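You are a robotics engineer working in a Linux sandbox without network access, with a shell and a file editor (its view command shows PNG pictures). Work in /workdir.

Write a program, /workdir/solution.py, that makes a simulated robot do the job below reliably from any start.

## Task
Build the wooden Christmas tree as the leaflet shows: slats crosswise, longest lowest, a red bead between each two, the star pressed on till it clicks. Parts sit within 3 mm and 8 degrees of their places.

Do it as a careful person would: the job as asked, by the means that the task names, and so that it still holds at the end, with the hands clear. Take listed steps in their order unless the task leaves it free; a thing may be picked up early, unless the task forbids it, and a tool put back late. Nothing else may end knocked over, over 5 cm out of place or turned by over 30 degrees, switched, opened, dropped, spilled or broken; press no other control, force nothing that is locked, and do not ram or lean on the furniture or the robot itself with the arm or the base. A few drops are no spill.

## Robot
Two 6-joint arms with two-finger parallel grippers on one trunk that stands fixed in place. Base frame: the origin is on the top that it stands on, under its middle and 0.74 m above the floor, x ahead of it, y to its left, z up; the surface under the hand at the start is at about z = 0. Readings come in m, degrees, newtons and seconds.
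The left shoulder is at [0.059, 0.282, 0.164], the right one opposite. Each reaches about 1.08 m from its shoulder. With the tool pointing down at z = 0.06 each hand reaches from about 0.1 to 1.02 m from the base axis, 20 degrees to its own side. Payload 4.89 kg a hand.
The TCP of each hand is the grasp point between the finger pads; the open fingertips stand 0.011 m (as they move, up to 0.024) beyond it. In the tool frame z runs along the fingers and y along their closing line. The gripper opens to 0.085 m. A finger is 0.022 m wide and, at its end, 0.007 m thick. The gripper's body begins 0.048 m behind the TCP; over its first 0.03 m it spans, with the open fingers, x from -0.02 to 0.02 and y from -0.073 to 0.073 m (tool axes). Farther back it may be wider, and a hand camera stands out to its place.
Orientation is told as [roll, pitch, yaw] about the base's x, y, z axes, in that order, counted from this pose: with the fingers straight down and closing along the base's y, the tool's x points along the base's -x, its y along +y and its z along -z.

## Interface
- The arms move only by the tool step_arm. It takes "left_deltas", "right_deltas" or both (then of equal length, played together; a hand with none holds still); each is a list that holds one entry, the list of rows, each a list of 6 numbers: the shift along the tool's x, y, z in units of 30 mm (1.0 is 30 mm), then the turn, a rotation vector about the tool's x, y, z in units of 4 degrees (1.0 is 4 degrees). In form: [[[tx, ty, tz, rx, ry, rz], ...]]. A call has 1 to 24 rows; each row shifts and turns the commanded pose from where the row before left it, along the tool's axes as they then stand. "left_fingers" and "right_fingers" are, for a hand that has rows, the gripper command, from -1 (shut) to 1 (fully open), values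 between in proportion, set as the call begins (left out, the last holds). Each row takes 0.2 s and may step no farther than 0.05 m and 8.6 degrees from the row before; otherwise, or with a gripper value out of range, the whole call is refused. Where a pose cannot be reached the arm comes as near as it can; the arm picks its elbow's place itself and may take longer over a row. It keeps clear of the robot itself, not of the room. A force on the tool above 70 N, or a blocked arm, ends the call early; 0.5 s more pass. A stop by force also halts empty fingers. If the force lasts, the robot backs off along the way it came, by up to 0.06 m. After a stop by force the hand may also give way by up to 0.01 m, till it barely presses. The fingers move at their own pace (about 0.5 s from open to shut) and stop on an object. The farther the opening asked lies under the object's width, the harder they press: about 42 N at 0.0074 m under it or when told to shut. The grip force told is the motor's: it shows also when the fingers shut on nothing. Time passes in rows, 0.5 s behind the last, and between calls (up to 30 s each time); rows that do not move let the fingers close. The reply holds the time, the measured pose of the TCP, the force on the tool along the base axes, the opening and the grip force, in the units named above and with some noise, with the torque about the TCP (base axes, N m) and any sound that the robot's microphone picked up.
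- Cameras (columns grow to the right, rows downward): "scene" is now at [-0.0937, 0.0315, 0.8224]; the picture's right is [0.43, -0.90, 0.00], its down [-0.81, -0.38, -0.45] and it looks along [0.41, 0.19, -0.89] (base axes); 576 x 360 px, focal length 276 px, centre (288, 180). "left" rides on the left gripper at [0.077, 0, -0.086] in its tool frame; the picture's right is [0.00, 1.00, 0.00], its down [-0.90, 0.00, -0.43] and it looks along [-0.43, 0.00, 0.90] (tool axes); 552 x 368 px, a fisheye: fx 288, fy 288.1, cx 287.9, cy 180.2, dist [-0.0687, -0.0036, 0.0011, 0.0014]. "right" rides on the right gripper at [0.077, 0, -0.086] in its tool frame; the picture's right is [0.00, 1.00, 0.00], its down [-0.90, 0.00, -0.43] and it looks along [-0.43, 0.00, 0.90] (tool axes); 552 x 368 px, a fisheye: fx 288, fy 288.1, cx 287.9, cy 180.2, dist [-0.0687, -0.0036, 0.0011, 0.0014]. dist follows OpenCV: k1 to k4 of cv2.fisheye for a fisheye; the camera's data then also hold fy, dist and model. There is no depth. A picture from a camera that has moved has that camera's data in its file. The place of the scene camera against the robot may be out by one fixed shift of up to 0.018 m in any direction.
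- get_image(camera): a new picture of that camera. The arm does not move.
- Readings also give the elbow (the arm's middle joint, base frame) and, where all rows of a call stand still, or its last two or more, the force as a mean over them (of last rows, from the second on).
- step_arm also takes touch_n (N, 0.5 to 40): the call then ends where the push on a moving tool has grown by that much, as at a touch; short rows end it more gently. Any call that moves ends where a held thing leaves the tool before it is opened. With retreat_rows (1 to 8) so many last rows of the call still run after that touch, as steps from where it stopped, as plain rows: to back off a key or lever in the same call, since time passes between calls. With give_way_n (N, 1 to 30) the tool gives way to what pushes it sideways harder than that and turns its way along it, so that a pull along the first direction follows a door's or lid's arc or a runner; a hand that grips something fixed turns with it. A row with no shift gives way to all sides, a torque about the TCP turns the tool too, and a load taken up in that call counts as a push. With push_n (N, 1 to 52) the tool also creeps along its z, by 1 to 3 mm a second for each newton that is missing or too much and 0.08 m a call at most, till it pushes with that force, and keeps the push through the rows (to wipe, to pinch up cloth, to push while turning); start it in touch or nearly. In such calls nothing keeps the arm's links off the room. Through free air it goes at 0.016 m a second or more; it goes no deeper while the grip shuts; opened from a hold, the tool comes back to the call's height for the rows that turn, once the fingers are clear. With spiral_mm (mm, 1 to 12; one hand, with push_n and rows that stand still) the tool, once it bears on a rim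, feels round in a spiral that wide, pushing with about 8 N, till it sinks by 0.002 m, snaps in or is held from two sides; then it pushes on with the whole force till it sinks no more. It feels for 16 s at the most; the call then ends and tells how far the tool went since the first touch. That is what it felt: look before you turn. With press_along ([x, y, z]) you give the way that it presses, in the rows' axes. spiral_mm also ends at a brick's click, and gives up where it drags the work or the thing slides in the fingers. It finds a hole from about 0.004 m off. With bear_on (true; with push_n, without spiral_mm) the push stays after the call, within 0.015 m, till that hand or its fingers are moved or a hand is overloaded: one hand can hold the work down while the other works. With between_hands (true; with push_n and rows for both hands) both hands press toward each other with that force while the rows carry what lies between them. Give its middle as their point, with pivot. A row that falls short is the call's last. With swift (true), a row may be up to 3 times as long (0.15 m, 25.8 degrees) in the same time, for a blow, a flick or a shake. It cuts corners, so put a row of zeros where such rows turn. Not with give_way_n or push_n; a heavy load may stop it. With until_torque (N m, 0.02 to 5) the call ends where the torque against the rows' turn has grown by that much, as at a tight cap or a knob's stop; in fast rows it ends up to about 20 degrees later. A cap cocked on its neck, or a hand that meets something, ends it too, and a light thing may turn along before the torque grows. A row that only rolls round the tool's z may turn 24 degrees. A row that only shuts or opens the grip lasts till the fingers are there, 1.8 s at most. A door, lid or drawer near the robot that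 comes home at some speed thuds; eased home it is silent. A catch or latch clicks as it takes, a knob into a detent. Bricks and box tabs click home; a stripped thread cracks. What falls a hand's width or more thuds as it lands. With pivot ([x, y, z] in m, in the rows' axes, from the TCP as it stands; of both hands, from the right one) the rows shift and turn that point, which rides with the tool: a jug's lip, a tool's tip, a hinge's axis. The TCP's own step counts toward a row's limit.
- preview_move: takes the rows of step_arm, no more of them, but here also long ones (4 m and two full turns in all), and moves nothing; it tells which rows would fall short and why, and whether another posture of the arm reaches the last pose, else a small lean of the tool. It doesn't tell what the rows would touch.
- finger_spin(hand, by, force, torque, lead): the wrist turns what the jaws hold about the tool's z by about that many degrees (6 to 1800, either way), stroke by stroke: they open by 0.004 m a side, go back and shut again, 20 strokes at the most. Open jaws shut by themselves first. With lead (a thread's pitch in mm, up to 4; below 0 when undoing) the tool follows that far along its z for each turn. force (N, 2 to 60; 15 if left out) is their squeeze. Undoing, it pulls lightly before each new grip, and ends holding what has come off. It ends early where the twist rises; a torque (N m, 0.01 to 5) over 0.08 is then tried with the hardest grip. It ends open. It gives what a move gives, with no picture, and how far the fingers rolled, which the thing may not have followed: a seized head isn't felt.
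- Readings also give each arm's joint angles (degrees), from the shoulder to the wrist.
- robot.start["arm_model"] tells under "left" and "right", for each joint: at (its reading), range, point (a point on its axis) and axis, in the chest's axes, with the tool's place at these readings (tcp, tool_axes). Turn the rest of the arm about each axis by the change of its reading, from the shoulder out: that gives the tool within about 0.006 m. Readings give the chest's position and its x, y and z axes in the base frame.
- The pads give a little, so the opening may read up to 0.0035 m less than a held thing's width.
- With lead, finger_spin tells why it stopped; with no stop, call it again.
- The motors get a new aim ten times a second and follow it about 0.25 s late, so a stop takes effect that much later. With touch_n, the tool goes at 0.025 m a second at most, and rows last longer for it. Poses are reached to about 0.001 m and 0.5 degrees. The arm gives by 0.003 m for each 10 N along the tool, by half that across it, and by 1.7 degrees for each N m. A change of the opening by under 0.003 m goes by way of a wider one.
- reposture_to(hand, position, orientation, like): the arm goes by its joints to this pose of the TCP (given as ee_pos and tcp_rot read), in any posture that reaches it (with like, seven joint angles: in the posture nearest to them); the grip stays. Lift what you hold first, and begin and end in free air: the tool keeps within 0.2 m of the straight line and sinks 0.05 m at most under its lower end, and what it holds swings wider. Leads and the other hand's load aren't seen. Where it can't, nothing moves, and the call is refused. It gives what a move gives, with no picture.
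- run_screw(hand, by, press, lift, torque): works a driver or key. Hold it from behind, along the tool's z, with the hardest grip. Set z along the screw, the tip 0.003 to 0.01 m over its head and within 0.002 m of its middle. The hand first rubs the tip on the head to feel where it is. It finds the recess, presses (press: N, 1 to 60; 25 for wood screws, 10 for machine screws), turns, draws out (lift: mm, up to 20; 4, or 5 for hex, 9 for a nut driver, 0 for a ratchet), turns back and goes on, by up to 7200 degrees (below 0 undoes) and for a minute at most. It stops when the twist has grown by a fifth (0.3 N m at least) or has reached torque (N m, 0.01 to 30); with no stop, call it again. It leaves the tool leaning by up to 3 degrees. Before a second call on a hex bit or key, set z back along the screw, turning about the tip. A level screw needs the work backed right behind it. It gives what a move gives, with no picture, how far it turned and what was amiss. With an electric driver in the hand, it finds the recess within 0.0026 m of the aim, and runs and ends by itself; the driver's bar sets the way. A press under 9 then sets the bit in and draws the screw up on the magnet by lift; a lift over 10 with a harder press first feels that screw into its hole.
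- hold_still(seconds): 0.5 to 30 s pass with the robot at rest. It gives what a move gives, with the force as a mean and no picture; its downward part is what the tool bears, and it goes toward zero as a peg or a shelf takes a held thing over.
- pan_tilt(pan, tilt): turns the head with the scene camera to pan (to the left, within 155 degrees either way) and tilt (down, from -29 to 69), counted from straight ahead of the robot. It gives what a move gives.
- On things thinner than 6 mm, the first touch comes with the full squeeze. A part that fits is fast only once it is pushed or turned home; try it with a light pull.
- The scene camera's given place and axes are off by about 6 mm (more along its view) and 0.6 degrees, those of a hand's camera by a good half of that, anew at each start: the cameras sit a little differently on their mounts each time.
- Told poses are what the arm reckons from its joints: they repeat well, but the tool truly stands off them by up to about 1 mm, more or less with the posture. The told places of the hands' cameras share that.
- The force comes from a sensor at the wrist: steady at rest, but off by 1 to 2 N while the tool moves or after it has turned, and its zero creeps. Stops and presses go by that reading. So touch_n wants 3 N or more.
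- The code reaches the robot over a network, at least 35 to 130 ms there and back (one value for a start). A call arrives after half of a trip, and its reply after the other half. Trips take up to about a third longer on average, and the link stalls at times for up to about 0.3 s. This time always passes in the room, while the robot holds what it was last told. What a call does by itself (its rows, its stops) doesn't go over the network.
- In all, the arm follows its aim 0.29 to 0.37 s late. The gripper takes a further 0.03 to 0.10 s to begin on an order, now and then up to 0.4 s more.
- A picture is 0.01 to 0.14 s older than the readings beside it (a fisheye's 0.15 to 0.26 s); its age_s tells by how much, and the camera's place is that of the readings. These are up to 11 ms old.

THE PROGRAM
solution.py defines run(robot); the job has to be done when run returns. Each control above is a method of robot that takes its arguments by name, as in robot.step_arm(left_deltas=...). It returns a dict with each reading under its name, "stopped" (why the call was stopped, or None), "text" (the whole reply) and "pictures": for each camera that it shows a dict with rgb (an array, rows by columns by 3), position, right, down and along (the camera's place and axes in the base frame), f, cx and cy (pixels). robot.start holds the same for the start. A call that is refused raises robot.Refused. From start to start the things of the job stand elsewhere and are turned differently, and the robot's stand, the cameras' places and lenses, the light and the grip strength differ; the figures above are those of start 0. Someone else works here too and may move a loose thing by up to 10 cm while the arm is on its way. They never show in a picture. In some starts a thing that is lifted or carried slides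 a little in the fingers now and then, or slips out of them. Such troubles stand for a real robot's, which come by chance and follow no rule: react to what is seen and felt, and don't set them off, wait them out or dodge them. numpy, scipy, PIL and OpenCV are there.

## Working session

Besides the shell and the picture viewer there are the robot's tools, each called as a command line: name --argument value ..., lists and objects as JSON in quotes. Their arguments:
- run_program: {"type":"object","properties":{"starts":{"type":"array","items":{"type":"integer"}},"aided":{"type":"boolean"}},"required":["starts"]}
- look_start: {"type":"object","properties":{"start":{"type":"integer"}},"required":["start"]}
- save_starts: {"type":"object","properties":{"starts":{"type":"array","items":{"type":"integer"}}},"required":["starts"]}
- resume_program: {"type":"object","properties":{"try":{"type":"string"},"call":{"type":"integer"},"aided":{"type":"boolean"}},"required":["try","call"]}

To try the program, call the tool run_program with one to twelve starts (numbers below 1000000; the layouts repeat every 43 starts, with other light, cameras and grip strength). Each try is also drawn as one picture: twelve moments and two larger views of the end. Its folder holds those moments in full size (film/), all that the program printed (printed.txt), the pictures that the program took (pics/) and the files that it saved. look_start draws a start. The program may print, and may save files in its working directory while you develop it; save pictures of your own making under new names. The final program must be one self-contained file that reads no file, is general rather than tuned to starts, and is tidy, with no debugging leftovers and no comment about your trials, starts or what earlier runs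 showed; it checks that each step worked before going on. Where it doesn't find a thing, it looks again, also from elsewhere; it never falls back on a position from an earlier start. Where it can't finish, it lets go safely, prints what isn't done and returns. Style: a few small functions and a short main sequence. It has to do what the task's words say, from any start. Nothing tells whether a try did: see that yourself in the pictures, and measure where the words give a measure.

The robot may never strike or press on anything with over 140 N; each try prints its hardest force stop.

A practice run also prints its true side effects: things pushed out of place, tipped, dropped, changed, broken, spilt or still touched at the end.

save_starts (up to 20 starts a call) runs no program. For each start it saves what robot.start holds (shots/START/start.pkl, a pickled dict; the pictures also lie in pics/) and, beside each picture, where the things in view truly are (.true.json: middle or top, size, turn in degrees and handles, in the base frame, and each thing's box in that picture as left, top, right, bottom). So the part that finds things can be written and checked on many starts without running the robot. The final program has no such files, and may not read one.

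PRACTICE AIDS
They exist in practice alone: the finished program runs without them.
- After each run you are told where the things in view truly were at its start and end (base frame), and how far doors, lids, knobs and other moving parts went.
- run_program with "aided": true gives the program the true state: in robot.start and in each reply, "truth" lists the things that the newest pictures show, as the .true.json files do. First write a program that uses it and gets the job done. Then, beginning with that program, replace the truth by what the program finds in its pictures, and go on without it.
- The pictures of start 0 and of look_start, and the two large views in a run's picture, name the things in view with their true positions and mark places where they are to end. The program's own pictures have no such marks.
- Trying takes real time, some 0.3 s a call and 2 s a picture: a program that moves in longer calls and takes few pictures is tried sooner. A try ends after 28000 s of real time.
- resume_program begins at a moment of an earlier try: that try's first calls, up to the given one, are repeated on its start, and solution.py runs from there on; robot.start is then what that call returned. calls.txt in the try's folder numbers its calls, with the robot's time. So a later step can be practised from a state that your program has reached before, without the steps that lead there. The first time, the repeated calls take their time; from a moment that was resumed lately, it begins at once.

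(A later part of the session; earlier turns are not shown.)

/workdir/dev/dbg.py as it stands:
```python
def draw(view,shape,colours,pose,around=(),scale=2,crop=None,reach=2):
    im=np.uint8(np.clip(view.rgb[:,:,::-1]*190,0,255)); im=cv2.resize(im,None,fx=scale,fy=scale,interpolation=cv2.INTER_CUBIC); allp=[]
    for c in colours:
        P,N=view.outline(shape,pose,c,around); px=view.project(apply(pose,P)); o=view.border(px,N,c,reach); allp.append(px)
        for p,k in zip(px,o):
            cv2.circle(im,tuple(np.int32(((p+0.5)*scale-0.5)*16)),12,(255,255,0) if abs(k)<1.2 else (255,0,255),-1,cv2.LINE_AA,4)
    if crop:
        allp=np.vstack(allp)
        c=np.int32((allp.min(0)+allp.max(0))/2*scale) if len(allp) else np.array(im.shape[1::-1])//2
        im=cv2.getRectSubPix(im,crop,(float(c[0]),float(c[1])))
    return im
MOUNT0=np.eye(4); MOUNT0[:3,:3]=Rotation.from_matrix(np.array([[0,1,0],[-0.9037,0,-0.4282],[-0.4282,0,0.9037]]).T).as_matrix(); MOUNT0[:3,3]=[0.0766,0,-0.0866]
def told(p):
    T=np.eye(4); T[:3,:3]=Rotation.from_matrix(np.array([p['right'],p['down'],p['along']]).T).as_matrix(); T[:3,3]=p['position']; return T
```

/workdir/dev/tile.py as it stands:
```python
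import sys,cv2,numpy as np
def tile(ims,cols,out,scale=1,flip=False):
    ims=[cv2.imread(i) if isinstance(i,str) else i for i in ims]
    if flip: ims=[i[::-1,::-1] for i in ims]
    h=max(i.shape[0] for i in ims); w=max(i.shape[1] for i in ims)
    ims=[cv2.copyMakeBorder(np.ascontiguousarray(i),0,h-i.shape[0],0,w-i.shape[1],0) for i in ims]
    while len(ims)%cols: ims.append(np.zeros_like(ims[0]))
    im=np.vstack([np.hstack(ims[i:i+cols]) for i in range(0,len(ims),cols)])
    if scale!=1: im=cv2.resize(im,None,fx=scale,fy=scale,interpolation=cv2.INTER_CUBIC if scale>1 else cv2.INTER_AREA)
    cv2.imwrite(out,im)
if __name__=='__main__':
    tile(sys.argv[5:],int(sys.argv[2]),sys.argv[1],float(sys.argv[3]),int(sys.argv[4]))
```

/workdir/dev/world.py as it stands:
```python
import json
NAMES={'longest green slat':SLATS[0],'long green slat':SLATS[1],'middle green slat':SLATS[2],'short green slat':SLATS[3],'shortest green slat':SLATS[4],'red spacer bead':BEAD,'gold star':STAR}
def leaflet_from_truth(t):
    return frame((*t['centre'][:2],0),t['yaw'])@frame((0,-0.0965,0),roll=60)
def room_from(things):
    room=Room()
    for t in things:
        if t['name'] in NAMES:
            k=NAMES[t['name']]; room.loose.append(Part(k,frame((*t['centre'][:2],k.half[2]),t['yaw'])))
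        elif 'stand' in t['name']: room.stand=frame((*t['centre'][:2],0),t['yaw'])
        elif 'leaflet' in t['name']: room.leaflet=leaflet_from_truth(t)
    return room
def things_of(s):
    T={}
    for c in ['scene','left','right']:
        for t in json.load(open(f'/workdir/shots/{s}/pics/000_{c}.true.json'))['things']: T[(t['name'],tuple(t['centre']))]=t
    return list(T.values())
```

```bash
cd /workdir; cat src/d_reach.py src/e_plan.py
```

```text
# ---------------------------------------------------------------- the room that an arm takes

UPPER_ARM, FOREARM, WRIST_LINK, SIDESTEP, HAND_LENGTH = 0.425, 0.392, 0.1, 0.134, 0.242
JOINT_RANGES = np.array([(-165, 165), (-90, 108), (12, 158), (-60, 268), (20, 160), (-169, 169)])
ARM_MARGIN, SELF_MARGIN = 0.008, 0.02
CROSSING_HEIGHTS = (0.32, 0.42)

Block = collections.namedtuple("Block", "pose half rounding", defaults=[0.0])
Block.__doc__ = "An obstacle: a box with these half sizes, grown sideways by rounding."


def shoulder_of(side):
    return np.array([0.06, 0.42 * side, 0.164])


def to_polar(side, pose):
    """The arm's bearing, the wrist's reach and height, and the tool's angles against that bearing."""
    x, y, z = pose[:3, 3] - HAND_LENGTH * pose[:3, 2] - shoulder_of(side)
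    reach = np.sqrt(max(x * x + y * y - SIDESTEP ** 2, 0))
    bearing = np.degrees(np.arctan2(y, x) + side * np.arctan2(SIDESTEP, reach))
    angles = Rotation.from_matrix((frame(yaw=-bearing) @ pose @ DOWN)[:3, :3]).as_euler("ZYX", degrees=True)
    return np.r_[bearing, reach, z, angles]


def from_polar(side, polar):
    wrist = frame(shoulder_of(side), polar[0]) @ frame((polar[1], -side * SIDESTEP, polar[2]), *polar[3:])
    return wrist @ DOWN @ frame(HAND_LENGTH * UP)


def swing(side, first, second):
    """Poses on the way round the shoulder from first (left out) to second."""
    start, end = to_polar(side, first), to_polar(side, second)
    change = np.abs(end - start)
    length = np.hypot(change[1], change[2]) + np.radians(change[0] * (max(start[1], end[1]) + 0.1))
    length += np.radians(HAND_LENGTH * (change[4] + change[5] + 0.6 * change[3]))
    count = int(max(length / 0.035, (change[0] + change[3:].sum()) / 8)) + 1
    return [from_polar(side, polar) for polar in np.linspace(start, end, count + 1)[1:]]


def arm_links(side, poses):
    """For each pose the joint angles (NaN out of reach), and the links as (end, end, radius)."""
    base, tool_x, tool_z = shoulder_of(side) + 0 * poses[:, :3, 3], poses[:, :3, 0], poses[:, :3, 2]
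    wrist = poses[:, :3, 3] - HAND_LENGTH * tool_z
    x, y = (wrist - base).T[:2, :, None]
    with np.errstate(invalid="ignore"):
        bearing = np.arctan2(y, x) + side * np.arcsin(SIDESTEP / np.hypot(x, y))
        ahead = np.hstack([np.cos(bearing), np.sin(bearing), 0 * bearing])
        across = side * np.cross(ahead, UP)
        link = side * unit(np.cross(across, tool_z))
        knee = wrist - WRIST_LINK * link
        out, up = dot(knee - base, ahead), dot(knee - base, UP)
        bend = np.arccos((out ** 2 + up ** 2 - UPPER_ARM ** 2 - FOREARM ** 2) / (2 * UPPER_ARM * FOREARM))
    lean = np.arctan2(out, up) - np.arctan2(FOREARM * np.sin(bend), UPPER_ARM + FOREARM * np.cos(bend))
    nod = (lean + bend - np.arctan2(dot(link, ahead), dot(link, UP)) + 0.92 * np.pi) % (2 * np.pi) - 0.42 * np.pi
    roll = np.arctan2(side * dot(np.cross(link, tool_x), tool_z), -dot(link, tool_x))
    joints = np.degrees(np.hstack([-side * bearing, lean, bend, nod, np.arccos(dot(across, tool_z)), roll]))
    elbow = base + UPPER_ARM * (np.sin(lean) * ahead + np.cos(lean) * UP)
    return joints, [(base - 0.1 * UP, base + 0.02 * UP, 0.06),
                    (base + 0.038 * across, base + 0.158 * across, 0.06),
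                    (base + 0.138 * across, elbow + 0.138 * across, 0.05),
                    (elbow + 0.027 * across, elbow + 0.147 * across, 0.055),
                    (elbow + 0.007 * across, knee - 0.127 * across, 0.04),
                    (knee - 0.147 * across, knee - 0.007 * across, 0.04),
                    (knee - 0.01 * link, wrist + 0.01 * link, 0.04),
                    (wrist - 0.02 * tool_z, wrist + 0.127 * tool_z, 0.04)]


def balls_along(first, second, radius, count):
    """Balls (x, y, z, radius) in a row."""
    centres = np.linspace(first, second, count, axis=-2)
    return np.concatenate([centres, np.full((*centres.shape[:-1], 1), radius)], -1)


@functools.lru_cache(None)
def hand_balls(gap):
    """Balls that fill the gripper with its plug and camera, in the tool frame."""
    tip, half = finger_reach(gap), gap / 2
    rows = [((0, -0.05, -0.075), (0, 0.05, -0.075), 0.024, 5),
            ((0.083, 0, -0.095), (0.04, 0, -0.12), 0.021, 4)]
    rows += [((-0.045, y, -0.087), (-0.045, y, -0.11), 0.014, 3) for y in (-0.007, 0.007)]
    rows += [((x, -0.036, -0.055), (x, 0.036, -0.055), 0.012, 7) for x in (-0.011, 0.011)]
    for side in (-1, 1):
        rows.append(((0, side * (half + 0.013), -0.022), (0, side * 0.05, -0.075), 0.019, 4))
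        rows += [((x, side * (half + 0.006), tip - 0.006), (x, side * (half + 0.008), -0.012), 0.007, 4)
                 for x in (-0.005, 0.005)]
    return np.vstack([balls_along(*row) for row in rows])


def placed(balls, poses):
    centres = balls[:, :3] @ np.swapaxes(poses[..., :3, :3], -1, -2) + poses[..., None, :3, 3]
    return np.concatenate([centres, balls[:, 3:] + 0 * centres[..., :1]], -1)


def link_balls(links):
    counts = (4, 4, 12, 4, 14, 5, 4, 6)
    return [balls_along(first, second, radius + ARM_MARGIN, count) for (first, second, radius), count in zip(links, counts)]


def gap_to_blocks(balls, blocks):
    """For each row of balls, the least gap to the blocks."""
    nearest = np.full(len(balls), np.inf)
    for block in blocks:
        x, y, z = np.moveaxis(np.maximum(np.abs((balls[..., :3] - block.pose[:3, 3]) @ block.pose[:3, :3])
                                         - block.half, 0), -1, 0)
        distance = np.sqrt(np.maximum(np.sqrt(x * x + y * y) - block.rounding, 0) ** 2 + z * z)
        nearest = np.minimum(nearest, (distance - balls[..., 3]).min(1))
    return nearest


def gap_between(first, second):
    """For each row, the least gap between the first balls and the second."""
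    centres, others = first[..., :3], np.swapaxes(second[..., :3], 1, 2)
    squares = dot(centres, centres) + (others ** 2).sum(1, keepdims=True) - 2 * centres @ others
    return (np.sqrt(np.abs(squares)) - first[..., 3:] - second[:, None, :, 3]).min((1, 2), initial=np.inf)


class Space:
    """Tells where one arm can go, with a finger gap and a load (balls in the tool frame)."""

    def __init__(self, side, blocks, other_arm, gap, load=np.zeros((0, 4))):
        self.side, self.blocks, self.load = side, blocks, load
        self.hand = hand_balls(round(gap, 3))
        other_arm = other_arm[None]
        self.other = np.hstack(link_balls(arm_links(-side, other_arm)[1]) + [placed(hand_balls(0.085), other_arm)])

    def room_at(self, poses):
        """The room left at each pose; below zero where the arm cannot be."""
        poses, room = np.array(poses), np.full(len(poses), -1.0)
        joints, links = arm_links(self.side, poses)
        able = np.all((joints > JOINT_RANGES[:, 0]) & (joints < JOINT_RANGES[:, 1]), axis=1)
        if able.any():
            links = [balls[able] for balls in link_balls(links)]
            hand, load = placed(self.hand, poses[able]), placed(self.load, poses[able])
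            inner, moving = np.hstack(links[:3]), np.hstack(links[1:] + [hand, load])
            over_table = moving[..., 2] - moving[..., 3] + np.where(moving[..., 3] < 0.01, 0.015, 0)
            room[able] = np.min([gap_to_blocks(moving, self.blocks), over_table.min(1),
                                 gap_between(moving, self.other) - SELF_MARGIN, gap_between(load, inner),
                                 gap_between(np.hstack([links[-1], hand]), inner) - SELF_MARGIN], axis=0)
        return room

    def clearance(self, poses):
        return self.room_at(poses).min()

    def route(self, start, goal):
        """Poses from start to goal that keep clear of everything, or None."""
        if self.clearance([goal]) < 0:
            return None
        needed = min(0.006, self.clearance([start, goal]) - 0.001)
        direct = swing(self.side, start, goal)
        if self.clearance(direct) > (needed if apart(start, goal) < 0.06 else 0.025):
            return direct
        for height in CROSSING_HEIGHTS:
            for rise, fall in itertools.product(self.climbs(start, height, needed), self.climbs(goal, height, needed)):
                across = swing(self.side, rise[-1], fall[-1])
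                if self.clearance(across) > needed:
                    return rise[1:] + rise[-1:] + across + fall[::-1]
        return None

    def climbs(self, pose, height, needed):
        """The clear ways from a pose up to a height: straight up, or going outward too."""
        polar = to_polar(self.side, raised(pose, max(height - pose[2, 3], 0)))
        tops = [from_polar(self.side, np.r_[polar[0], reach, polar[2:]])
                for reach in sorted({max(polar[1], least) for least in (0, 0.28, 0.38, 0.5)})]
        ways = [[pose] + swing(self.side, pose, top) for top in tops]
        return [way for way in ways if self.clearance(way) > needed]


# ---------------------------------------------------------------- the parts, the room and the choice of grips

Kind = collections.namedtuple("Kind", "name shape colour half")
SLATS = [Kind(name + " slat", slat_shape(length), "green", (length / 2, SLAT_WIDTH / 2, SLAT_HEIGHT / 2))
         for name, length in zip(("longest", "long", "middle", "short", "shortest"), SLAT_LENGTHS)]
BEAD = Kind("bead", bead_shape(), "red", (BEAD_WIDTH / 2, BEAD_WIDTH / 2, BEAD_HEIGHT / 2))
STAR = Kind("star", star_shape(), "gold", (0.033, 0.014, STAR_HEIGHT / 2))
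STEPS = [kind for slat in SLATS for kind in (slat, BEAD)][:-1] + [STAR]
STAND = stand_shape()
POST_HEAD = STAND[-3:]
LEAFLET = [Solid("white", corners((-LEAFLET_WIDTH / 2, LEAFLET_WIDTH / 2), (0, LEAFLET_LENGTH), (-0.003, 0)))]

WALL = Block(frame((1.235, 0, 0)), (0.5, 2, 2))
HEAD_POLE = Block(frame(), (0, 0, 1), 0.055)
FINGER_PLAY = 0.011
APPROACH, HOVER, SIDE_LOOKS = 0.11, 0.022, (0.05, 0.08, 0.11)

Plan = collections.namedtuple("Plan", "side part grip ready spot", defaults=[None])
Plan.__doc__ = "How to take a part. It goes to its seat, or first to a spot on the table if one is given."


class Part:
    def __init__(self, kind, pose):
        self.kind, self.pose = kind, pose

    def body(self):
        return self.kind.shape, self.pose

    def upright(self):
        return self.pose[2, 2] > 0.9

    def block(self):
        if self.kind is BEAD:
            return Block(self.pose, (0, 0, BEAD_HEIGHT / 2), BEAD_WIDTH / 2)
        return Block(self.pose, self.kind.half)

    def balls(self):
        """Balls that fill the part, in its own frame."""
        x, y, z = np.array(self.kind.half) - 0.007
        rows = [balls_along((-x, at, up), (x, at, up), 0.007, int(x / 0.008) + 2)
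                for at in (-y, y) for up in np.linspace(-z, z, int(z / 0.008) + 2) if z > 0 or up > 0]
        return np.vstack(rows)

    def width(self):
        """How wide it is between the fingers."""
        return STAR_THICKNESS if self.kind is STAR else 2 * self.kind.half[1]

    def opening(self):
        return self.width() + FINGER_PLAY * (2 if self.kind is STAR else 1)


def seat_height(step):
    if STEPS[step] is STAR:
        return POST_TOP + STAR_HEIGHT / 2
    return COLLAR_TOP + sum(2 * kind.half[2] for kind in STEPS[:step]) + STEPS[step].half[2]


class Room:
    """What is known of the table. The stand's x axis lies along the longest slat once that is on."""

    def __init__(self):
        self.stand = self.leaflet = None
        self.loose, self.done = [], 0

    def seat(self, step, turn=0):
        return self.stand @ frame(seat_height(step) * UP, turn + (90 if step % 4 == 2 else 0))

    def seats(self, step):
        """All poses in which the part of this step sits right."""
        return [self.seat(step, turn) for turn in range(0, 360, 15 if STEPS[step] is BEAD else 180 if step else 90)]

    def tree(self):
        return [Part(STEPS[step], self.seat(step)) for step in range(self.done)]

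    def add(self, part, seat):
        """Notes that a part is on the tree."""
        if self.done == 0:
            self.stand = frame(self.stand[:3, 3], yaw_of(seat))
        self.loose.remove(part)
        self.done += 1

    def take_stock(self, parts):
        """Keeps as many of each kind as are still to be put on."""
        wanted, self.loose = [kind.name for kind in STEPS[self.done:]], []
        for part in parts:
            if part.kind.name in wanted:
                wanted.remove(part.kind.name)
                self.loose.append(part)

    def fixtures(self):
        """The shapes and poses of the stand, the tree and the leaflet, as far as they are known."""
        bodies = [(STAND, self.stand), (LEAFLET, self.leaflet)] + [part.body() for part in self.tree()]
        return [(shape, pose) for shape, pose in bodies if pose is not None]

    def stand_blocks(self):
        if self.stand is None:
            return []
        return [Block(self.stand, (0, 0, LOG_TOP), LOG_RADIUS + 0.005), Block(self.stand, (0, 0, COLLAR_TOP), 0.014),
                Block(self.stand, (POST_HALF, POST_HALF, POST_TOP)), Block(self.stand, (0, 0, PEG_TOP), 0.003)]

    def blocks(self, without=None):
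        blocks = [WALL, HEAD_POLE] + self.stand_blocks()
        if self.leaflet is not None:
            blocks.append(Block(self.leaflet @ frame((0, 0.15, -0.082)), (LEAFLET_WIDTH / 2 + 0.015, 0.165, 0.087)))
        return blocks + [part.block() for part in self.tree() + self.loose if part is not without]


def low_grip(part, heading, tilt, back, floor=0.0):
    """The tool pose behind a part's middle at which the pads end just over what the part lies on."""
    lean = np.radians(tilt)
    height = floor + 0.002 + finger_reach(part.width()) * np.cos(lean) + 0.011 * abs(np.sin(lean))
    return frame((*part.pose[:2, 3], height), heading) @ tool_pose((-back, 0, 0), 0, tilt)


def grips(part):
    """Tool poses that hold a part where it lies, each with a cost. Leaning back lets the post pass."""
    ends = (yaw_of(part.pose), yaw_of(part.pose) + 180)
    if part.kind is STAR:
        return [(tool_pose(apply(part.pose, 0.006 * UP), heading, tilt), abs(tilt) * 3)
                for heading in ends for tilt in (0, 15, -15, 30)]
    if part.kind is BEAD:
        return [(low_grip(part, heading, tilt, 0.011), tilt) for heading in range(0, 360, 15) for tilt in (20, 30, 40)]
    backs = np.r_[np.arange(0.01, part.kind.half[0] - 0.03, 0.012), part.kind.half[0] - 0.022]
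    return [(low_grip(part, heading, tilt, np.sign(tilt + 1) * back), abs(tilt - 20) * 1.5 + 1000 * back)
            for heading in ends for back in backs for tilt in (0, 10, 20, 30, 40, 46, -15, -30, -45, -55)]


def awkwardness(side, pose):
    """A cost for a wrist turned far round, or an arm folded or stretched."""
    bearing, reach, height, heading = to_polar(side, pose)[:4]
    return 0.3 * abs(heading) + 400 * max(0.25 - reach, reach - 0.75, 0)


def lifted_to(tool, step, height):
    """From the tool's pose at a seat, the one that holds the part's underside at this height."""
    return raised(tool, height - seat_height(step) + STEPS[step].half[2])


def hovering(tool, step):
    return lifted_to(tool, step, PEG_TOP + HOVER)


def aside(pose, by):
    return pose @ frame((0, by, 0))


def folded(side, bearing):
    return from_polar(side, (bearing, 0.2, 0.73, 0, -60, 0))


def parking(room, side):
    """A pose high out of the way, with the shoulder turned clear of the tree."""
    tree = [Block(room.stand, (0, 0, 0.3), 0.11)]
    for bearing in range(0, 70, 10):
        pose = folded(side, -side * bearing)
        if gap_to_blocks(np.hstack(link_balls(arm_links(side, pose[None])[1])), tree)[0] > 0.005:
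            break
    return pose


class Handling:
    """Works out how one arm can handle one part while the other arm is parked."""

    def __init__(self, room, side, part):
        self.room, self.side, self.part = room, side, part
        self.bare = Space(side, room.blocks(part), parking(room, -side), part.opening())

    def laden(self, hold):
        space = copy.copy(self.bare)
        space.load = placed(self.part.balls(), hold)
        return space

    def approach(self, grip, hold, margin):
        """The pose from which the hand goes straight to this grip and draws the part back, or None."""
        for ready in (grip @ frame(-APPROACH * UP), raised(grip, APPROACH), raised(grip, 0.6 * APPROACH),
                      raised(grip @ frame(-0.08 * UP), -0.02)):
            way = [grip] + line(grip, ready)
            if self.bare.clearance(way) > margin and self.laden(hold).clearance(way) > 0:
                return ready
        return None

    def seat_from(self, start, hold, step, margin):
        """The seat that the hand can bring the part down to, or None."""
        seats, laden = self.room.seats(step), self.laden(hold)
        downs = [seat @ inverse(hold) for seat in seats]
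        for k in sorted(np.flatnonzero(self.bare.room_at(downs) > margin), key=lambda k: awkwardness(self.side, downs[k])):
            over = hovering(downs[k], step)
            if (self.bare.clearance(line(downs[k], over, 0.03)) > margin
                    and laden.clearance([aside(over, side * SIDE_LOOKS[0]) for side in (-1, 1)]) > 0
                    and laden.route(start, over)):
                return seats[k]
        return None


def picks(room, parts, starts, margins=(0.005, 0.0)):
    """Ways to take one of the parts, the roomy and easy ones first; starts has each side's tool pose."""
    options = []
    for side, part in itertools.product(starts, parts):
        handling = Handling(room, side, part)
        poses, costs = zip(*grips(part))
        options += [(cost + awkwardness(side, grip), handling, grip)
                    for grip, cost, free in zip(poses, costs, handling.bare.room_at(poses)) if free > 0]
    for margin in margins:
        for _, handling, grip in sorted(options, key=lambda option: option[0]):
            yield handling, grip, inverse(grip) @ handling.part.pose, margin


def plan_seating(room, parts, step, starts, margins=(0.005, 0.0)):
    """How to bring one of the parts to the seat of this step in one go, or None."""
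    for handling, grip, hold, margin in picks(room, parts, starts, margins):
        if handling.bare.room_at([seat @ inverse(hold) for seat in room.seats(step)]).max() > margin:
            ready = handling.approach(grip, hold, margin)
            if ready is not None and handling.bare.route(starts[handling.side], ready):
                if handling.seat_from(ready, hold, step, margin) is not None:
                    return Plan(handling.side, handling.part, grip, ready)
    return None


def free_spots(room, part):
    """Poses for a part on bare table, the nearest first."""
    spots = np.array([frame((x, y, part.kind.half[2]), yaw) for x in np.arange(0.28, 0.58, 0.07)
                      for y in np.arange(-0.28, 0.5, 0.07) for yaw in range(0, 360, 30)])
    spots = spots[gap_to_blocks(placed(part.balls(), spots), room.blocks(part)) > 0.025]
    return np.array(sorted(spots, key=lambda spot: apart(spot, part.pose)))


def plan_relay(room, parts, step, starts):
    """How to put one of the parts down at a place from which it can be seated, or None."""
    spots, hopeless, tries = {part: free_spots(room, part) for part in parts}, set(), 0
    for handling, grip, hold, margin in picks(room, parts, starts):
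        part, ready = handling.part, handling.approach(grip, hold, margin)
        if ready is None or not handling.bare.route(starts[handling.side], ready):
            continue
        for k in np.flatnonzero(handling.bare.room_at(spots[part] @ inverse(hold)) > 0.008)[::3]:
            spot, tries = spots[part][k], tries + 1
            if tries > 200:
                return None
            over = None if (part, k) in hopeless else handling.approach(spot @ inverse(hold), hold, 0.005)
            if over is not None and handling.laden(hold).route(ready, over):
                later, moved = copy.copy(room), Part(part.kind, spot)
                later.loose = [moved if other is part else other for other in room.loose]
                if plan_seating(later, [moved], step, {side: parking(room, side) for side in starts}, (0.005,)):
                    return Plan(handling.side, part, grip, ready, spot)
                hopeless.add((part, k))
    return None
```

```bash
cd /workdir; cat src/f_arm.py src/g_find.py
```

```text
# ---------------------------------------------------------------- moving an arm

ROW_UNITS = np.array([0.03] * 3 + [4.0] * 3)
WIDEST_GAP = 0.085
CAMERA_MOUNT = frame((0.0766, 0, -0.0866), pitch=-25.45) @ frame(yaw=90)


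class Arm:
    """One arm with its gripper and hand camera. Load is the part that it holds, at hold in the tool frame."""

    def __init__(self, robot, side):
        self.robot, self.side = robot, side
        self.name = "left" if side > 0 else "right"
        self.mount = self.white = self.load = self.hold = None
        self.note(robot.start)
        self.aim = self.pose

    def note(self, reply):
        self.pose = frame(reply[self.name + "_ee_pos"], *reply[self.name + "_tcp_rot"][::-1]) @ DOWN
        self.gap = reply[self.name + "_finger_gap"]
        self.force = np.array(reply[self.name + "_ft_force"])
        self.heard = str(reply.get("heard"))

    def move(self, poses, opening=None, **options):
        """Goes through the poses; tells whether the hand came to the last one."""
        if opening is not None:
            options[self.name + "_fingers"] = 2 * opening / WIDEST_GAP - 1
        for first in range(0, len(poses), 24):
            leg = poses[first:first + 24]
            rows = [(between(*pair) / ROW_UNITS).tolist() for pair in zip([self.aim] + leg, leg)]
            try:
                reply = self.robot.step_arm(**{self.name + "_deltas": [rows]}, **options)
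            except self.robot.Refused as refusal:
                raise Trouble(f"a move was refused ({refusal})")
            self.note(reply)
            miss = between(leg[-1], self.pose)
            arrived = not reply["stopped"] and np.linalg.norm(miss[:3]) < 0.004 and np.linalg.norm(miss[3:]) < 1.5
            self.aim = leg[-1] @ twist(miss / 2) if arrived else self.pose
            if self.load and (self.gap < 0.004 or "left the tool" in str(reply["stopped"])):
                name, self.load = self.load.kind.name, None
                raise Trouble(f"the {name} slipped out of the fingers")
            if not arrived:
                return False
        return True

    def slide(self, goal, step=0.015, **options):
        """Goes straight to a pose, in rows of this length."""
        return self.move(line(self.aim, goal, step), **options)

    def feel(self, goal, step, force):
        """Goes straight to a pose till it touches something; tells how far short it ended."""
        self.slide(goal, step, touch_n=force)
        return apart(self.pose, goal)

    def settle(self, goal):
        """Takes out what the hand still stands off a pose."""
        if apart(self.pose, goal) > 0.0007:
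            self.move([shifted(self.aim, 0.7 * (goal - self.pose)[:3, 3])] * 2)

    def press(self, force, rows, **options):
        """Pushes straight down."""
        self.move([self.aim] * rows, push_n=force, press_along=(-self.aim[2, :3]).tolist(), **options)

    def set_fingers(self, opening):
        self.load = None
        self.move([self.aim] * 3, opening)

    def look(self):
        picture = self.robot.get_image(camera=self.name)["pictures"][self.name]
        if self.mount is None:
            self.calibrate(picture)
        return View(picture, self.pose @ self.mount, [(hand_shape(round(self.gap, 4)), self.pose)], self.white)

    def calibrate(self, picture):
        """Takes white from the table, and the camera's true place on the hand from its view of the open pads."""
        self.white = np.median(picture["rgb"][30:220, 120:440].reshape(-1, 3), axis=0)
        views = [View(each, np.eye(4), [], self.white) for each in (picture, self.robot.start["pictures"][self.name])]
        hand = moved(hand_shape(round(self.gap, 4)), inverse(CAMERA_MOUNT))
        error, found = fit(hand, ["pad"], np.eye(4), views, [0.002] * 3 + [0.3] * 3, reaches=(20, 10, 5, 3, 2))
        self.mount = CAMERA_MOUNT @ inverse(error) if found > 0.3 else CAMERA_MOUNT


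# ---------------------------------------------------------------- finding the things

CELL = 0.003
TABLE = np.stack(np.meshgrid(np.arange(-0.06, 0.74, CELL), np.arange(-0.66, 0.86, CELL), indexing="ij"), -1)


def overhead(views, colour, z, around=()):
    """A map of the level at height z, with the mean vote of the views that see each spot."""
    points = np.dstack([TABLE, np.full(TABLE.shape[:2], z)])
    votes = np.array([view.sample(view.votes(colour, around), view.project(points)) for view in views])
    return np.float32(votes.sum(0) / np.maximum((votes != 0).sum(0), 1))


def stencil(solids, pose):
    """The cells that the solids cover, seen from above."""
    corners_of = [apply(pose, solid.corners)[:, 1::-1] / CELL for solid in solids]
    middle = int(np.abs(np.vstack(corners_of)).max()) + 1
    cells = np.zeros((8 * middle + 4, 8 * middle + 4), np.float32)
    for points in corners_of:
        cv2.fillConvexPoly(cells, cv2.convexHull(np.int32(4 * (points + middle) + 2)), 1)
    return cv2.resize(cells, None, fx=0.25, fy=0.25, interpolation=cv2.INTER_AREA)


def summed(votes, cells):
    return cv2.filter2D(votes, -1, cells, borderType=cv2.BORDER_CONSTANT)


def peak(scores):
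    return np.unravel_index(scores.argmax(), scores.shape)


def find_stand(views, room):
    """The pose of the stand with what is built on it, or None."""
    log = stencil(STAND[1:2], frame())
    post = np.mean([overhead(views, "post", z) for z in (0.19, 0.2, 0.21)], axis=0)
    scores = cv2.blur(post, (3, 3)) + summed(overhead(views, "log", LOG_TOP), log / log.sum())
    shape = STAND + [solid for part in room.tree() for solid in moved(part.kind.shape, inverse(room.stand) @ part.pose)]
    colours = ["post", "green"] if room.done else ["post"]
    pose, _ = fit(shape, ["log", "post"], frame((*TABLE[peak(scores)], 0)), views, (0.005, 0.005, 0, 0, 0, 0), reaches=(6, 3))
    fits = [fit(shape, colours, pose @ frame(yaw=yaw), views, (0.002, 0.002, 0, 0, 0, 10), reaches=(4, 2, 2))
            for yaw in range(0, 180 if room.done else 90, 15)]
    pose, found = max(fits, key=lambda result: result[1])
    return pose if found > 0.5 else None


def landmarks(views):
    """Points in space at which sight lines to the same mark in two pictures meet."""
    sift, points = cv2.SIFT_create(contrastThreshold=0.02), [np.zeros((0, 3))]
    marks = [sift.detectAndCompute(np.uint8(np.clip(170 * view.rgb.mean(2), 0, 255)),
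                                   view.lit * (1 - view.cover(view.near))) for view in views]
    for (first, (spots, looks)), (second, (other_spots, other_looks)) in itertools.combinations(zip(views, marks), 2):
        pairs = cv2.BFMatcher(crossCheck=True).match(looks, other_looks)
        one = first.rays(np.array([spots[pair.queryIdx].pt for pair in pairs]))
        two = second.rays(np.array([other_spots[pair.trainIdx].pt for pair in pairs]))
        base, across = second.camera[:3, 3] - first.camera[:3, 3], np.cross(one, two)
        depth = dot(np.cross(base, two), across) / (dot(across, across) + 1e-9)
        meet = (np.abs(unit(across) @ base) < 0.004) & (depth[:, 0] > 0.1)
        points.append((first.camera[:3, 3] + depth * one)[meet])
    return np.vstack(points)


def find_leaflet(views):
    """The leaning board, from the marks printed on it; the origin is the middle of its lower edge."""
    points = landmarks(views)
    points = points[(points[:, 2] > 0.02) & (points[:, 2] < 0.28) & (np.abs(points[:, 0] - 0.5) < 0.25)]
    best, sheet = None, []
    for yaw in range(-135, -45):
        lean = frame(yaw=yaw, roll=90 - LEAFLET_LEAN)
        depth = points @ lean[:3, 2]
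        near = np.abs(depth - depth[:, None]) < 0.004
        if len(points) and near.sum(1).max() > len(sheet):
            best, sheet = lean, points[near[near.sum(1).argmax()]] @ lean[:3, :3]
    if len(sheet) < 15:
        return None
    middle, depth = np.percentile(sheet[:, 0], 96) - 0.175, np.median(sheet[:, 2])
    return best @ frame((middle, -depth * best[2, 2] / best[2, 1], depth))


def rests(kind, fallen):
    """The poses in which a part may stand on the table, or lie fallen, at every turn that looks different."""
    if not fallen:
        return [frame(kind.half[2] * UP, yaw) for yaw in range(0, 1 if kind is BEAD else 180, 5)]
    if kind is BEAD:
        return [frame(BEAD_WIDTH / 2 * UP, yaw, roll=90) for yaw in range(0, 180, 15)]
    return [frame(0.011 * UP, yaw, roll=97) for yaw in range(0, 360, 12)] if kind is STAR else []


def spotted(views, guesses, around):
    """Lays each guess on every spot of the table, and gives the parts that explain the most of their colour."""
    levels = {z: overhead(views, guesses[0].kind.colour, z, around) for z in {guess.pose[2, 3] for guess in guesses}}
    gain, choice = np.zeros(TABLE.shape[:2]), np.zeros(TABLE.shape[:2], int)
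    for number, guess in enumerate(guesses):
        cells = stencil([solid for solid in guess.kind.shape if solid.colour == guess.kind.colour], guess.pose)
        score = summed(levels[guess.pose[2, 3]], cells)
        better = score > np.maximum(gain, 0.35 * cells.sum())
        gain[better], choice[better] = score[better], number
    while gain.max() > 0:
        guess = guesses[choice[peak(gain)]]
        part = Part(guess.kind, shifted(guess.pose, (*TABLE[peak(gain)], 0)))
        spots = np.dstack([TABLE, 0 * TABLE + (part.pose[2, 3], 0.012)]).reshape(-1, 1, 4)
        gain[gap_to_blocks(spots, [part.block()]).reshape(gain.shape) < 0] = 0
        yield part


def fit_lying(part, views, around, reaches):
    """Fits a part that lies on the table; it may have slid and turned there."""
    level = frame(part.pose[:3, 3])
    lying = inverse(level) @ part.pose
    shape = moved(part.kind.shape, lying)
    turn = 0 if part.kind is BEAD and part.upright() else 10
    pose, found = fit(shape, [part.kind.colour], level, views, (0.01, 0.01, 0, 0, 0, turn), around, reaches)
    return Part(part.kind, pose @ lying), found


def fit_held(kind, hold, tool, view):
    """Fits a part between the pads; it may have slid and turned in their plane. Gives its pose in the tool frame."""
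    middle = frame(hold[:3, 3])
    turned = inverse(middle) @ hold
    pose, found = fit(moved(kind.shape, turned), [kind.colour], tool @ middle, [view],
                      (0.004, 0.0004, 0.004, 0.3, 5, 0.3), reaches=(24, 12, 6, 3, 2))
    return inverse(tool) @ pose @ turned, found


def find_parts(views, around, colours=("green", "red", "gold")):
    """The loose parts on the table, the plainest first."""
    fits, parts = [], []
    for colour, fallen in itertools.product(colours, (False, True)):
        guesses = [Part(kind, rest) for kind in (*SLATS, BEAD, STAR) if kind.colour == colour for rest in rests(kind, fallen)]
        fits += [fit_lying(part, views, around, (6, 3, 2)) for part in spotted(views, guesses, around)]
    for part, found in sorted(fits, key=lambda result: -result[1]):
        if found > 0.33 and gap_to_blocks(np.array([[[*part.pose[:3, 3], 0.005]]]), [p.block() for p in parts]) > 0:
            parts.append(part)
    return parts
```

```bash
cd /workdir; cat src/h_work.py; cat dev/spy.py; cat dev/load.py
```

```text
# ---------------------------------------------------------------- the work

LOOKOUT_HEIGHT = 0.4
LOOKOUTS = {-1: [(0.38, -0.25, 0, -10), (0.32, -0.1, 0, -10), (0.36, 0.06, 15, -10)],
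            1: [(0.42, 0.2, 25, 0), (0.33, 0.26, 15, -10), (0.36, 0.42, 0, -10)]}
MORE_LOOKOUTS = {-1: [(0.55, 0.05, 30, -10), (0.58, -0.3, 0, -10), (0.35, -0.5, -30, -25), (0.25, -0.1, 40, -25)],
                 1: [(0.55, 0.1, -30, -10), (0.25, 0.1, -40, -25), (0.5, 0.6, 0, -20), (0.3, 0.62, 40, -25)]}
MOST_MOVES = 36


class Builder:
    def __init__(self, robot):
        self.room, self.up_to_date = Room(), False
        self.arms = {side: Arm(robot, side) for side in (-1, 1)}

    # -------- getting about

    def space(self, arm, opening=None):
        load = placed(arm.load.balls(), arm.hold) if arm.load else np.zeros((0, 4))
        return Space(arm.side, self.room.blocks(arm.load), self.arms[-arm.side].aim, opening or arm.gap, load)

    def travel(self, arm, goal, opening=None):
        way = self.space(arm, opening).route(arm.aim, goal)
        if way is None:
            raise Trouble(f"the {arm.name} arm has no clear way")
        if not arm.move(way, opening):
            raise Trouble(f"the {arm.name} arm was stopped on its way")

    def rise(self):
        for arm in self.arms.values():
            arm.slide(raised(arm.aim, LOOKOUT_HEIGHT - arm.aim[2, 3]), 0.03)

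    def park(self, arm):
        """Folds an arm up out of the way. The shoulder does not turn till the stand has been found."""
        known = self.room.stand is not None
        goal = parking(self.room, arm.side) if known else folded(arm.side, to_polar(arm.side, arm.aim)[0])
        if apart(arm.aim, goal) > 0.01:
            self.travel(arm, goal)

    # -------- looking

    def look_round(self, arm, lookouts):
        """Pictures from those of the lookouts that the arm can get to."""
        views = []
        self.park(self.arms[-arm.side])
        for x, y, heading, tilt in lookouts[arm.side]:
            goal = tool_pose((x, y, LOOKOUT_HEIGHT), heading, tilt)
            if self.space(arm).route(arm.aim, goal):
                self.travel(arm, goal)
                if not arm.load and arm.gap < WIDEST_GAP - 0.005:
                    arm.set_fingers(WIDEST_GAP)
                views.append(arm.look())
                if arm.load:
                    views[-1].near.append((arm.load.kind.shape, arm.pose @ arm.hold))
        return views

    def update_stand(self, views):
        stand = find_stand(views, self.room) if views else None
        if stand is not None:
            self.room.stand = stand
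        return stand is not None

    def survey(self):
        """Finds the stand, the leaflet and the loose parts, from more places if something is missing."""
        room, views = self.room, []
        for lookouts in (LOOKOUTS, MORE_LOOKOUTS):
            for arm in self.arms.values():
                views += self.look_round(arm, lookouts)
                stand_seen = self.update_stand(views)
            room.leaflet = find_leaflet(views)
            room.take_stock(find_parts(views, room.fixtures()))
            if stand_seen and room.leaflet is not None and len(room.loose) == len(STEPS) - room.done:
                break
        if not stand_seen:
            raise Trouble("the stand is not to be seen")
        self.up_to_date = True

    def sight_part(self, arm, part):
        """Looks at a part from close by; tells whether it lies about where it was thought to."""
        view, around = arm.look(), self.room.fixtures() + [other.body() for other in self.room.loose if other is not part]
        seen, found = fit_lying(part, [view], around, (24, 12, 6, 3, 2))
        if found < 0.55:
            nearby = [other for other in find_parts([view], around, [part.kind.colour]) if other.kind is part.kind]
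            if not nearby:
                raise Trouble(f"the {part.kind.name} is not where it was")
            seen = nearby[0]
        change, part.pose = between(part.pose, seen.pose), seen.pose
        return np.linalg.norm(change[:3]) < 0.009 and np.linalg.norm(change[3:]) < 8

    def sight_load(self, arm):
        """Measures how the part sits in the fingers; gives the picture."""
        view, kind = arm.look(), arm.load.kind
        hold, found = fit_held(kind, arm.hold, arm.pose, view)
        if found < 0.35:
            raise Trouble(f"the {kind.name} does not sit in the fingers as it should")
        arm.hold = hold
        view.near.append((kind.shape, arm.pose @ hold))
        return view

    def sight_post(self, arm, over):
        """Looks at the post from both sides, past the held part; tells whether it was found."""
        views, room = [], self.room
        for side in (-1, 1):
            vantages = [aside(over, side * by) for by in SIDE_LOOKS]
            vantages = [pose for pose in vantages if self.space(arm).clearance([pose]) > -0.002] or vantages[:1]
            for vantage in vantages:
                self.travel(arm, vantage)
                views.append(self.sight_load(arm))
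                if len(views[-1].outline(POST_HEAD, room.stand, "post", ())[0]) > 45:
                    break
        start = frame((*room.stand[:2, 3], 0), yaw_of(room.stand))
        stand, found = fit(POST_HEAD, ["post"], start, views, (0.005, 0.005, 0.001, 0, 0, 5),
                           [part.body() for part in room.tree()], (20, 10, 5, 3, 2))
        if found > 0.35:
            room.stand = stand
        return found > 0.35

    # -------- handling

    def fetch(self, arm, plan):
        """Picks the part up; tells whether it did, or else has seen it lie elsewhere."""
        part, hold = plan.part, inverse(plan.grip) @ plan.part.pose
        self.park(self.arms[-arm.side])
        self.travel(arm, plan.ready, part.opening())
        if not self.sight_part(arm, part):
            return False
        try:
            if arm.feel(part.pose @ inverse(hold), 0.005, 6) > 0.004:
                raise Trouble(f"something was in the way to the {part.kind.name}")
            if not self.sight_part(arm, part):
                return False
            if apart(arm.pose, part.pose @ inverse(hold)) > 0.0015:
                arm.feel(part.pose @ inverse(hold), 0.002, 6)
            arm.set_fingers(0)
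            if abs(arm.gap - part.width()) > 0.0045:
                arm.set_fingers(part.opening())
                raise Trouble(f"the fingers did not close on the {part.kind.name}")
            arm.load, arm.hold = part, hold
            return True
        finally:
            arm.slide(arm.aim @ inverse(plan.grip) @ plan.ready)

    def put_down(self, arm, spots):
        """Lays the held part on the first of these spots that the hand can get to."""
        part, handling = arm.load, Handling(self.room, arm.side, arm.load)
        for spot in spots:
            down = spot @ inverse(arm.hold)
            over = handling.approach(raised(down, 0.004), arm.hold, 0)
            if over is not None and self.space(arm).route(arm.aim, over):
                break
        else:
            raise Trouble(f"there is no room to put the {part.kind.name} down")
        self.travel(arm, over)
        with contextlib.suppress(Trouble):
            self.sight_load(arm)
        down = spot @ inverse(arm.hold)
        if arm.feel(raised(down, 0.008), 0.005, 6) < 0.004:
            arm.feel(raised(down, -0.005), 0.001, 4)
        part.pose = frame((*(arm.pose @ arm.hold)[:2, 3], 0)) @ frame(-spot[:3, 3] * (1, 1, 0)) @ spot
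        arm.set_fingers(part.opening())
        arm.slide(over)

    def lower(self, arm, down):
        """Threads the held slat or bead on the post and down to its seat; tells whether it got there."""
        entered = lifted_to(down, self.room.done, POST_TOP - 0.01)
        if arm.feel(entered, 0.0012, 9) > 0.004:
            arm.press(10, 2, spiral_mm=4)
            if arm.pose[2, 3] > entered[2, 3] + 0.004:
                return False
        for above, step, force in ((0.005, 0.005, 10), (-0.006, 0.001, 4)):
            drop = down[2, 3] + above - arm.aim[2, 3]
            if drop < 0:
                arm.feel(raised(arm.aim, drop), step, force)
        return arm.pose[2, 3] < down[2, 3] + 0.004

    def click_on(self, arm, down):
        """Sets the star on the peg and presses it home; tells whether it clicked."""
        if arm.feel(raised(down, -0.002), 0.001, 4) > 0.011:
            arm.press(10, 2, spiral_mm=4)
        for force in (15, 30, 45):
            if "click" not in arm.heard:
                arm.press(force, 12)
        return "click" in arm.heard

    def sits(self, arm, seat):
        """Tells whether the part just let go of is seen on its seat."""
        kind = STEPS[self.room.done]
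        pose, found = fit(kind.shape, [kind.colour], seat, [arm.look()], (0.002, 0.002, 0.005, 2, 2, 4 * (kind is not BEAD)),
                          self.room.fixtures(), (12, 6, 3, 2))
        error = between(seat, pose)
        return found > 0.3 and np.linalg.norm(error[:3]) < 0.005 and np.linalg.norm(error[3:]) < 8

    def mount(self, arm, seat):
        """From over the post, brings the held part to its seat and lets go; tells whether it did."""
        room, part = self.room, arm.load
        down = seat @ inverse(arm.hold)
        over, start = hovering(down, room.done), lifted_to(down, room.done, PEG_TOP + 0.003)
        if Handling(room, arm.side, part).bare.clearance(line(over, down)) < -0.003:
            return False
        try:
            arm.move(line(arm.aim, over) + line(over, start, 0.006))
            arm.settle(start)
            if not (self.click_on if part.kind is STAR else self.lower)(arm, down):
                return False
            arm.set_fingers(part.opening())
            if not self.sits(arm, seat):
                raise Trouble(f"the {part.kind.name} is not seen on its seat")
            room.add(part, seat)
            return True
        finally:
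            arm.slide(raised(arm.aim, over[2, 3] - arm.aim[2, 3] + 0.04 * (part.kind is STAR)))

    def build_on(self, arm):
        """Puts the held part on the tree."""
        room, part = self.room, arm.load
        for _ in range(3):
            seat = Handling(room, arm.side, part).seat_from(arm.aim, arm.hold, room.done, -0.002)
            if seat is None:
                break
            on_stand = inverse(room.stand) @ seat
            if not self.sight_post(arm, hovering(seat @ inverse(arm.hold), room.done)):
                self.update_stand(self.look_round(arm, LOOKOUTS))
            elif self.mount(arm, room.stand @ on_stand):
                return
        raise Trouble(f"the {part.kind.name} did not go on the post")

    def put_back(self):
        for arm in self.arms.values():
            if arm.load:
                self.put_down(arm, [arm.load.pose, *free_spots(self.room, arm.load)])

    def next_move(self):
        """Puts the next part on the tree, or at least where it can be taken there from."""
        room, starts = self.room, {side: arm.aim for side, arm in self.arms.items()}
        parts = [part for part in room.loose if part.kind is STEPS[room.done]]
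        plan = plan_seating(room, parts, room.done, starts) or plan_relay(room, parts, room.done, starts)
        if plan is None:
            raise Trouble(f"the {STEPS[room.done].name} is " + ("out of reach" if parts else "not to be seen"))
        arm = self.arms[plan.side]
        if self.fetch(arm, plan):
            if plan.spot is None:
                self.build_on(arm)
            else:
                self.put_down(arm, [plan.spot, *free_spots(room, plan.part)])

    def withdraw(self):
        with contextlib.suppress(Trouble):
            self.put_back()
        for arm in self.arms.values():
            with contextlib.suppress(Trouble):
                self.park(arm)


def run(robot):
    builder = Builder(robot)
    builder.rise()
    for _ in range(MOST_MOVES):
        try:
            if not builder.up_to_date:
                builder.put_back()
                builder.survey()
            builder.next_move()
        except Trouble as trouble:
            print(f"Setback: {trouble}.")
            builder.up_to_date = False
        if builder.room.done == len(STEPS):
            break
    builder.withdraw()
    missing = [kind.name for kind in STEPS[builder.room.done:]]
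    print("Not on the tree: " + ", ".join(missing) + "." if missing else "The tree is built and the star has clicked on.")


import pickle, sys, time as _time
np.set_printoptions(suppress=True, precision=1, linewidth=250)
LOG=open('log.txt','w')
def log(*a): print(*a,file=LOG,flush=True)
MM=np.array([1000]*3+[1]*3)
def _chain(n=2):
    f=sys._getframe(n); out=[]
    while f and f.f_code.co_name not in('run','_run'):
        if f.f_code.co_name not in('move','slide','look','wrapper','next_move','feel','<listcomp>'): out.append(f.f_code.co_name)
        f=f.f_back
    return out
class Spy:
    def __init__(s, r): s.r=r; s.start=r.start; s.n=0; s.calls=0; s.read=r.start; s.Refused=r.Refused; s.truth=None
    def step_arm(s, **k):
        h='left' if 'left_deltas' in k else 'right'; s.calls+=1
        try: r=s.r.step_arm(**k)
        except s.r.Refused as e: log('REFUSED',e); raise
        s.read=r
        extra={a:b for a,b in r.items() if not a.startswith(('left','right','chest','head','text','truth','time','stopped','pictures'))}
        st=(r['stopped'] or '').replace('the force on the tool changed by as much as was asked; the commanded pose','TOUCH').replace('stopped in row','')[:150]
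        log('  #%d %.0fs %s %s n=%d %s p%s r%s F%s g%.1f %s %s'%(s.calls,r['time'],h[0],_chain()[0],len(k[h+'_deltas'][0]),' '.join('%s=%.2g'%(a.split('_')[-1] if 'fing' in a else a,b) for a,b in k.items() if isinstance(b,(int,float))),np.array(r[h+'_ee_pos'])*1000,np.round(r[h+'_tcp_rot']).astype(int),np.array(r[h+'_ft_force']),1000*r[h+'_finger_gap'],st,extra or ''))
        if 'push_n' in k: log('     TEXT',' | '.join(l for l in r['text'].split('\n') if not l.startswith(('left','right','chest','head','time')))[:400])
        return r
    def get_image(s, camera):
        r=s.r.get_image(camera=camera); s.n+=1; s.calls+=1; s.truth=r.get('truth'); tag=_chain()[0].replace('look_round','survey'); arm=[a for a in B.arms.values() if a.name==camera][0]
        pickle.dump(dict(picture=r['pictures'][camera],truth=s.truth,hand=camera,pos=s.read[camera+'_ee_pos'],rot=s.read[camera+'_tcp_rot'],gap=s.read[camera+'_finger_gap'],tag=tag,
            mount=arm.mount,white=arm.white,hold=arm.hold,load=arm.load and arm.load.kind.name,stand=B.room.stand,leaflet=B.room.leaflet,done=B.room.done,loose=[(p.kind.name,p.pose) for p in B.room.loose]),open('v%03d_%d_%s.pkl'%(s.n,B.room.done,tag),'wb'))
        log('  #%d picture v%03d %s'%(s.calls,s.n,tag))
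        return r
def _err(name,pose):
    c=[t for t in SPY.truth or [] if t['name'].replace('green ','').replace('red spacer ','').replace('gold ','').replace('log tree ','')==name]
    if not c: return ''
    t=min(c,key=lambda t:np.linalg.norm(np.array(t['centre'])-pose[:3,3])); e=(pose[:3,3]-t['centre'])*1000; per=90 if name=='stand' else 180
    return 'ERR %s yaw %.1f tilt %.1f/%s'%(e[:2] if name=='stand' else e,0 if name=='bead' else (yaw_of(pose)-t['yaw']+per/2)%per-per/2,np.degrees(np.arccos(min(abs(pose[2,2]),1))),t['tilt'])
_fit=fit
def fit(shape,colours,pose,views,*a,**k):
    p,q=_fit(shape,colours,pose,views,*a,**k); c=_chain()
    if c[0] in('calibrate','sight_post','sits'): log('     FIT',c[0],between(pose,p)*MM,'q%.2f'%q,_err('stand',p) if c[0]=='sight_post' else _err(STEPS[min(B.room.done,9)].name,p) if c[0]=='sits' else '')
    return p,q
_fl=fit_lying
def fit_lying(part,*a):
    p,q=_fl(part,*a)
    if 'sight_part' in _chain(): log('     FIT lying',part.kind.name,between(part.pose,p.pose)*MM,'q%.2f'%q,_err(part.kind.name,p.pose))
    return p,q
_fh=fit_held
def fit_held(kind,hold,tool,view):
    p,q=_fh(kind,hold,tool,view); log('     FIT held',between(hold,p)*MM,'q%.2f'%q,_err(kind.name,tool@p)); return p,q
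_sv=Builder.survey
def _survey(s):
    t=_time.process_time(); _sv(s); r=s.room
    log('SURVEY %.0fs stand'%(_time.process_time()-t),r.stand[:2,3]*1000,round(yaw_of(r.stand)),'leaflet',r.leaflet is not None and r.leaflet[:2,3]*1000,'; '.join('%s %s %d%s'%(p.kind.name,(p.pose[:3,3]*1000).round(),yaw_of(p.pose),'' if p.upright() else ' FALLEN') for p in r.loose))
Builder.survey=_survey
_fe=Builder.fetch
def _fetch(s,arm,plan):
    log('STEP',s.room.done,plan.part.kind.name,arm.name,'RELAY' if plan.spot is not None else '','polar',to_polar(plan.side,plan.grip)*[1,1000,1000,1,1,1],'grip',(inverse(plan.part.pose)@plan.grip)[:3,3]*1000); return _fe(s,arm,plan)
Builder.fetch=_fetch
_lo=Builder.lower
def _lower(s,arm,down):
    r=_lo(s,arm,down); log('     LOWERED',r,(arm.pose-down)[:3,3]*1000); return r
Builder.lower=_lower
_bi=Builder.__init__
def _init(s,r):
    global B; B=s; _bi(s,r)
Builder.__init__=_init
_print=print
def print(*a,**k):
    _print(*a,**k)
    if 'file' not in k: log('PRINT',*a)
_run=run
def run(robot):
    global SPY; SPY=Spy(robot); _run(SPY)
import sys,glob,pickle,time,os; sys.path.insert(0,'/workdir/dev')
for f in sorted(glob.glob('/workdir/src/[a-y]_*.py'))+['/workdir/dev/world.py','/workdir/dev/dbg.py']: exec(compile(open(f).read(),f,'exec'))
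from tile import tile
np.set_printoptions(suppress=True,precision=2,linewidth=200)
def raw(run,n): return pickle.load(open(glob.glob(f'/workdir/runs/{run}/v{n:03d}*.pkl')[0],'rb'))
def tcp(d): return frame(d['pos'],*d['rot'][::-1])@DOWN
def white_of(p): return np.median(p['rgb'][60:300,200:380].reshape(-1,3),axis=0)
def calib(pics,gap,white):
    hs=[Solid(k.colour,apply(inverse(CAMERA_MOUNT),k.corners)) for k in hand_shape(round(gap,4))]
    T,q=fit(hs,['pad'],CAMERA_MOUNT,[View(p,CAMERA_MOUNT,([],np.eye(4)),white) for p in pics],[.002]*3+[.3]*3,reaches=(20,10,5,3,2))
    return CAMERA_MOUNT@inverse(T)@CAMERA_MOUNT,q
_c={}
def cams(run):
    if run not in _c:
        ds=[pickle.load(open(f,'rb')) for f in sorted(glob.glob(f'/workdir/runs/{run}/v*survey.pkl'))[:6]]; r={}
        for h in('left','right'):
            P=[d for d in ds if d['hand']==h]; w=white_of(P[0]['picture']); r[h]=(calib([p['picture'] for p in P[:2]],P[0]['gap'],w)[0],w)
        _c[run]=r
    return _c[run]
def view(run,n,cal=True):
    d=raw(run,n); m,w=cams(run)[d['hand']]
    v=View(d['picture'],tcp(d)@(m if cal else CAMERA_MOUNT),(hand_shape(round(d['gap'],4)),tcp(d)),w); v.d=d; return v
def surveys(run,cal=True): return [view(run,n+1,cal) for n in range(min(6,len(glob.glob(f'/workdir/runs/{run}/v*survey.pkl'))))]
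def truth_room(vs): return room_from(list({(t['name'],tuple(t['centre'])):t for v in vs for t in v.d['truth']}.values()))
RUNS=[f'007_start{s}' for s in [0,2,3,4,5,6,7,8,9,10,11,12]]+['006_start1']
```

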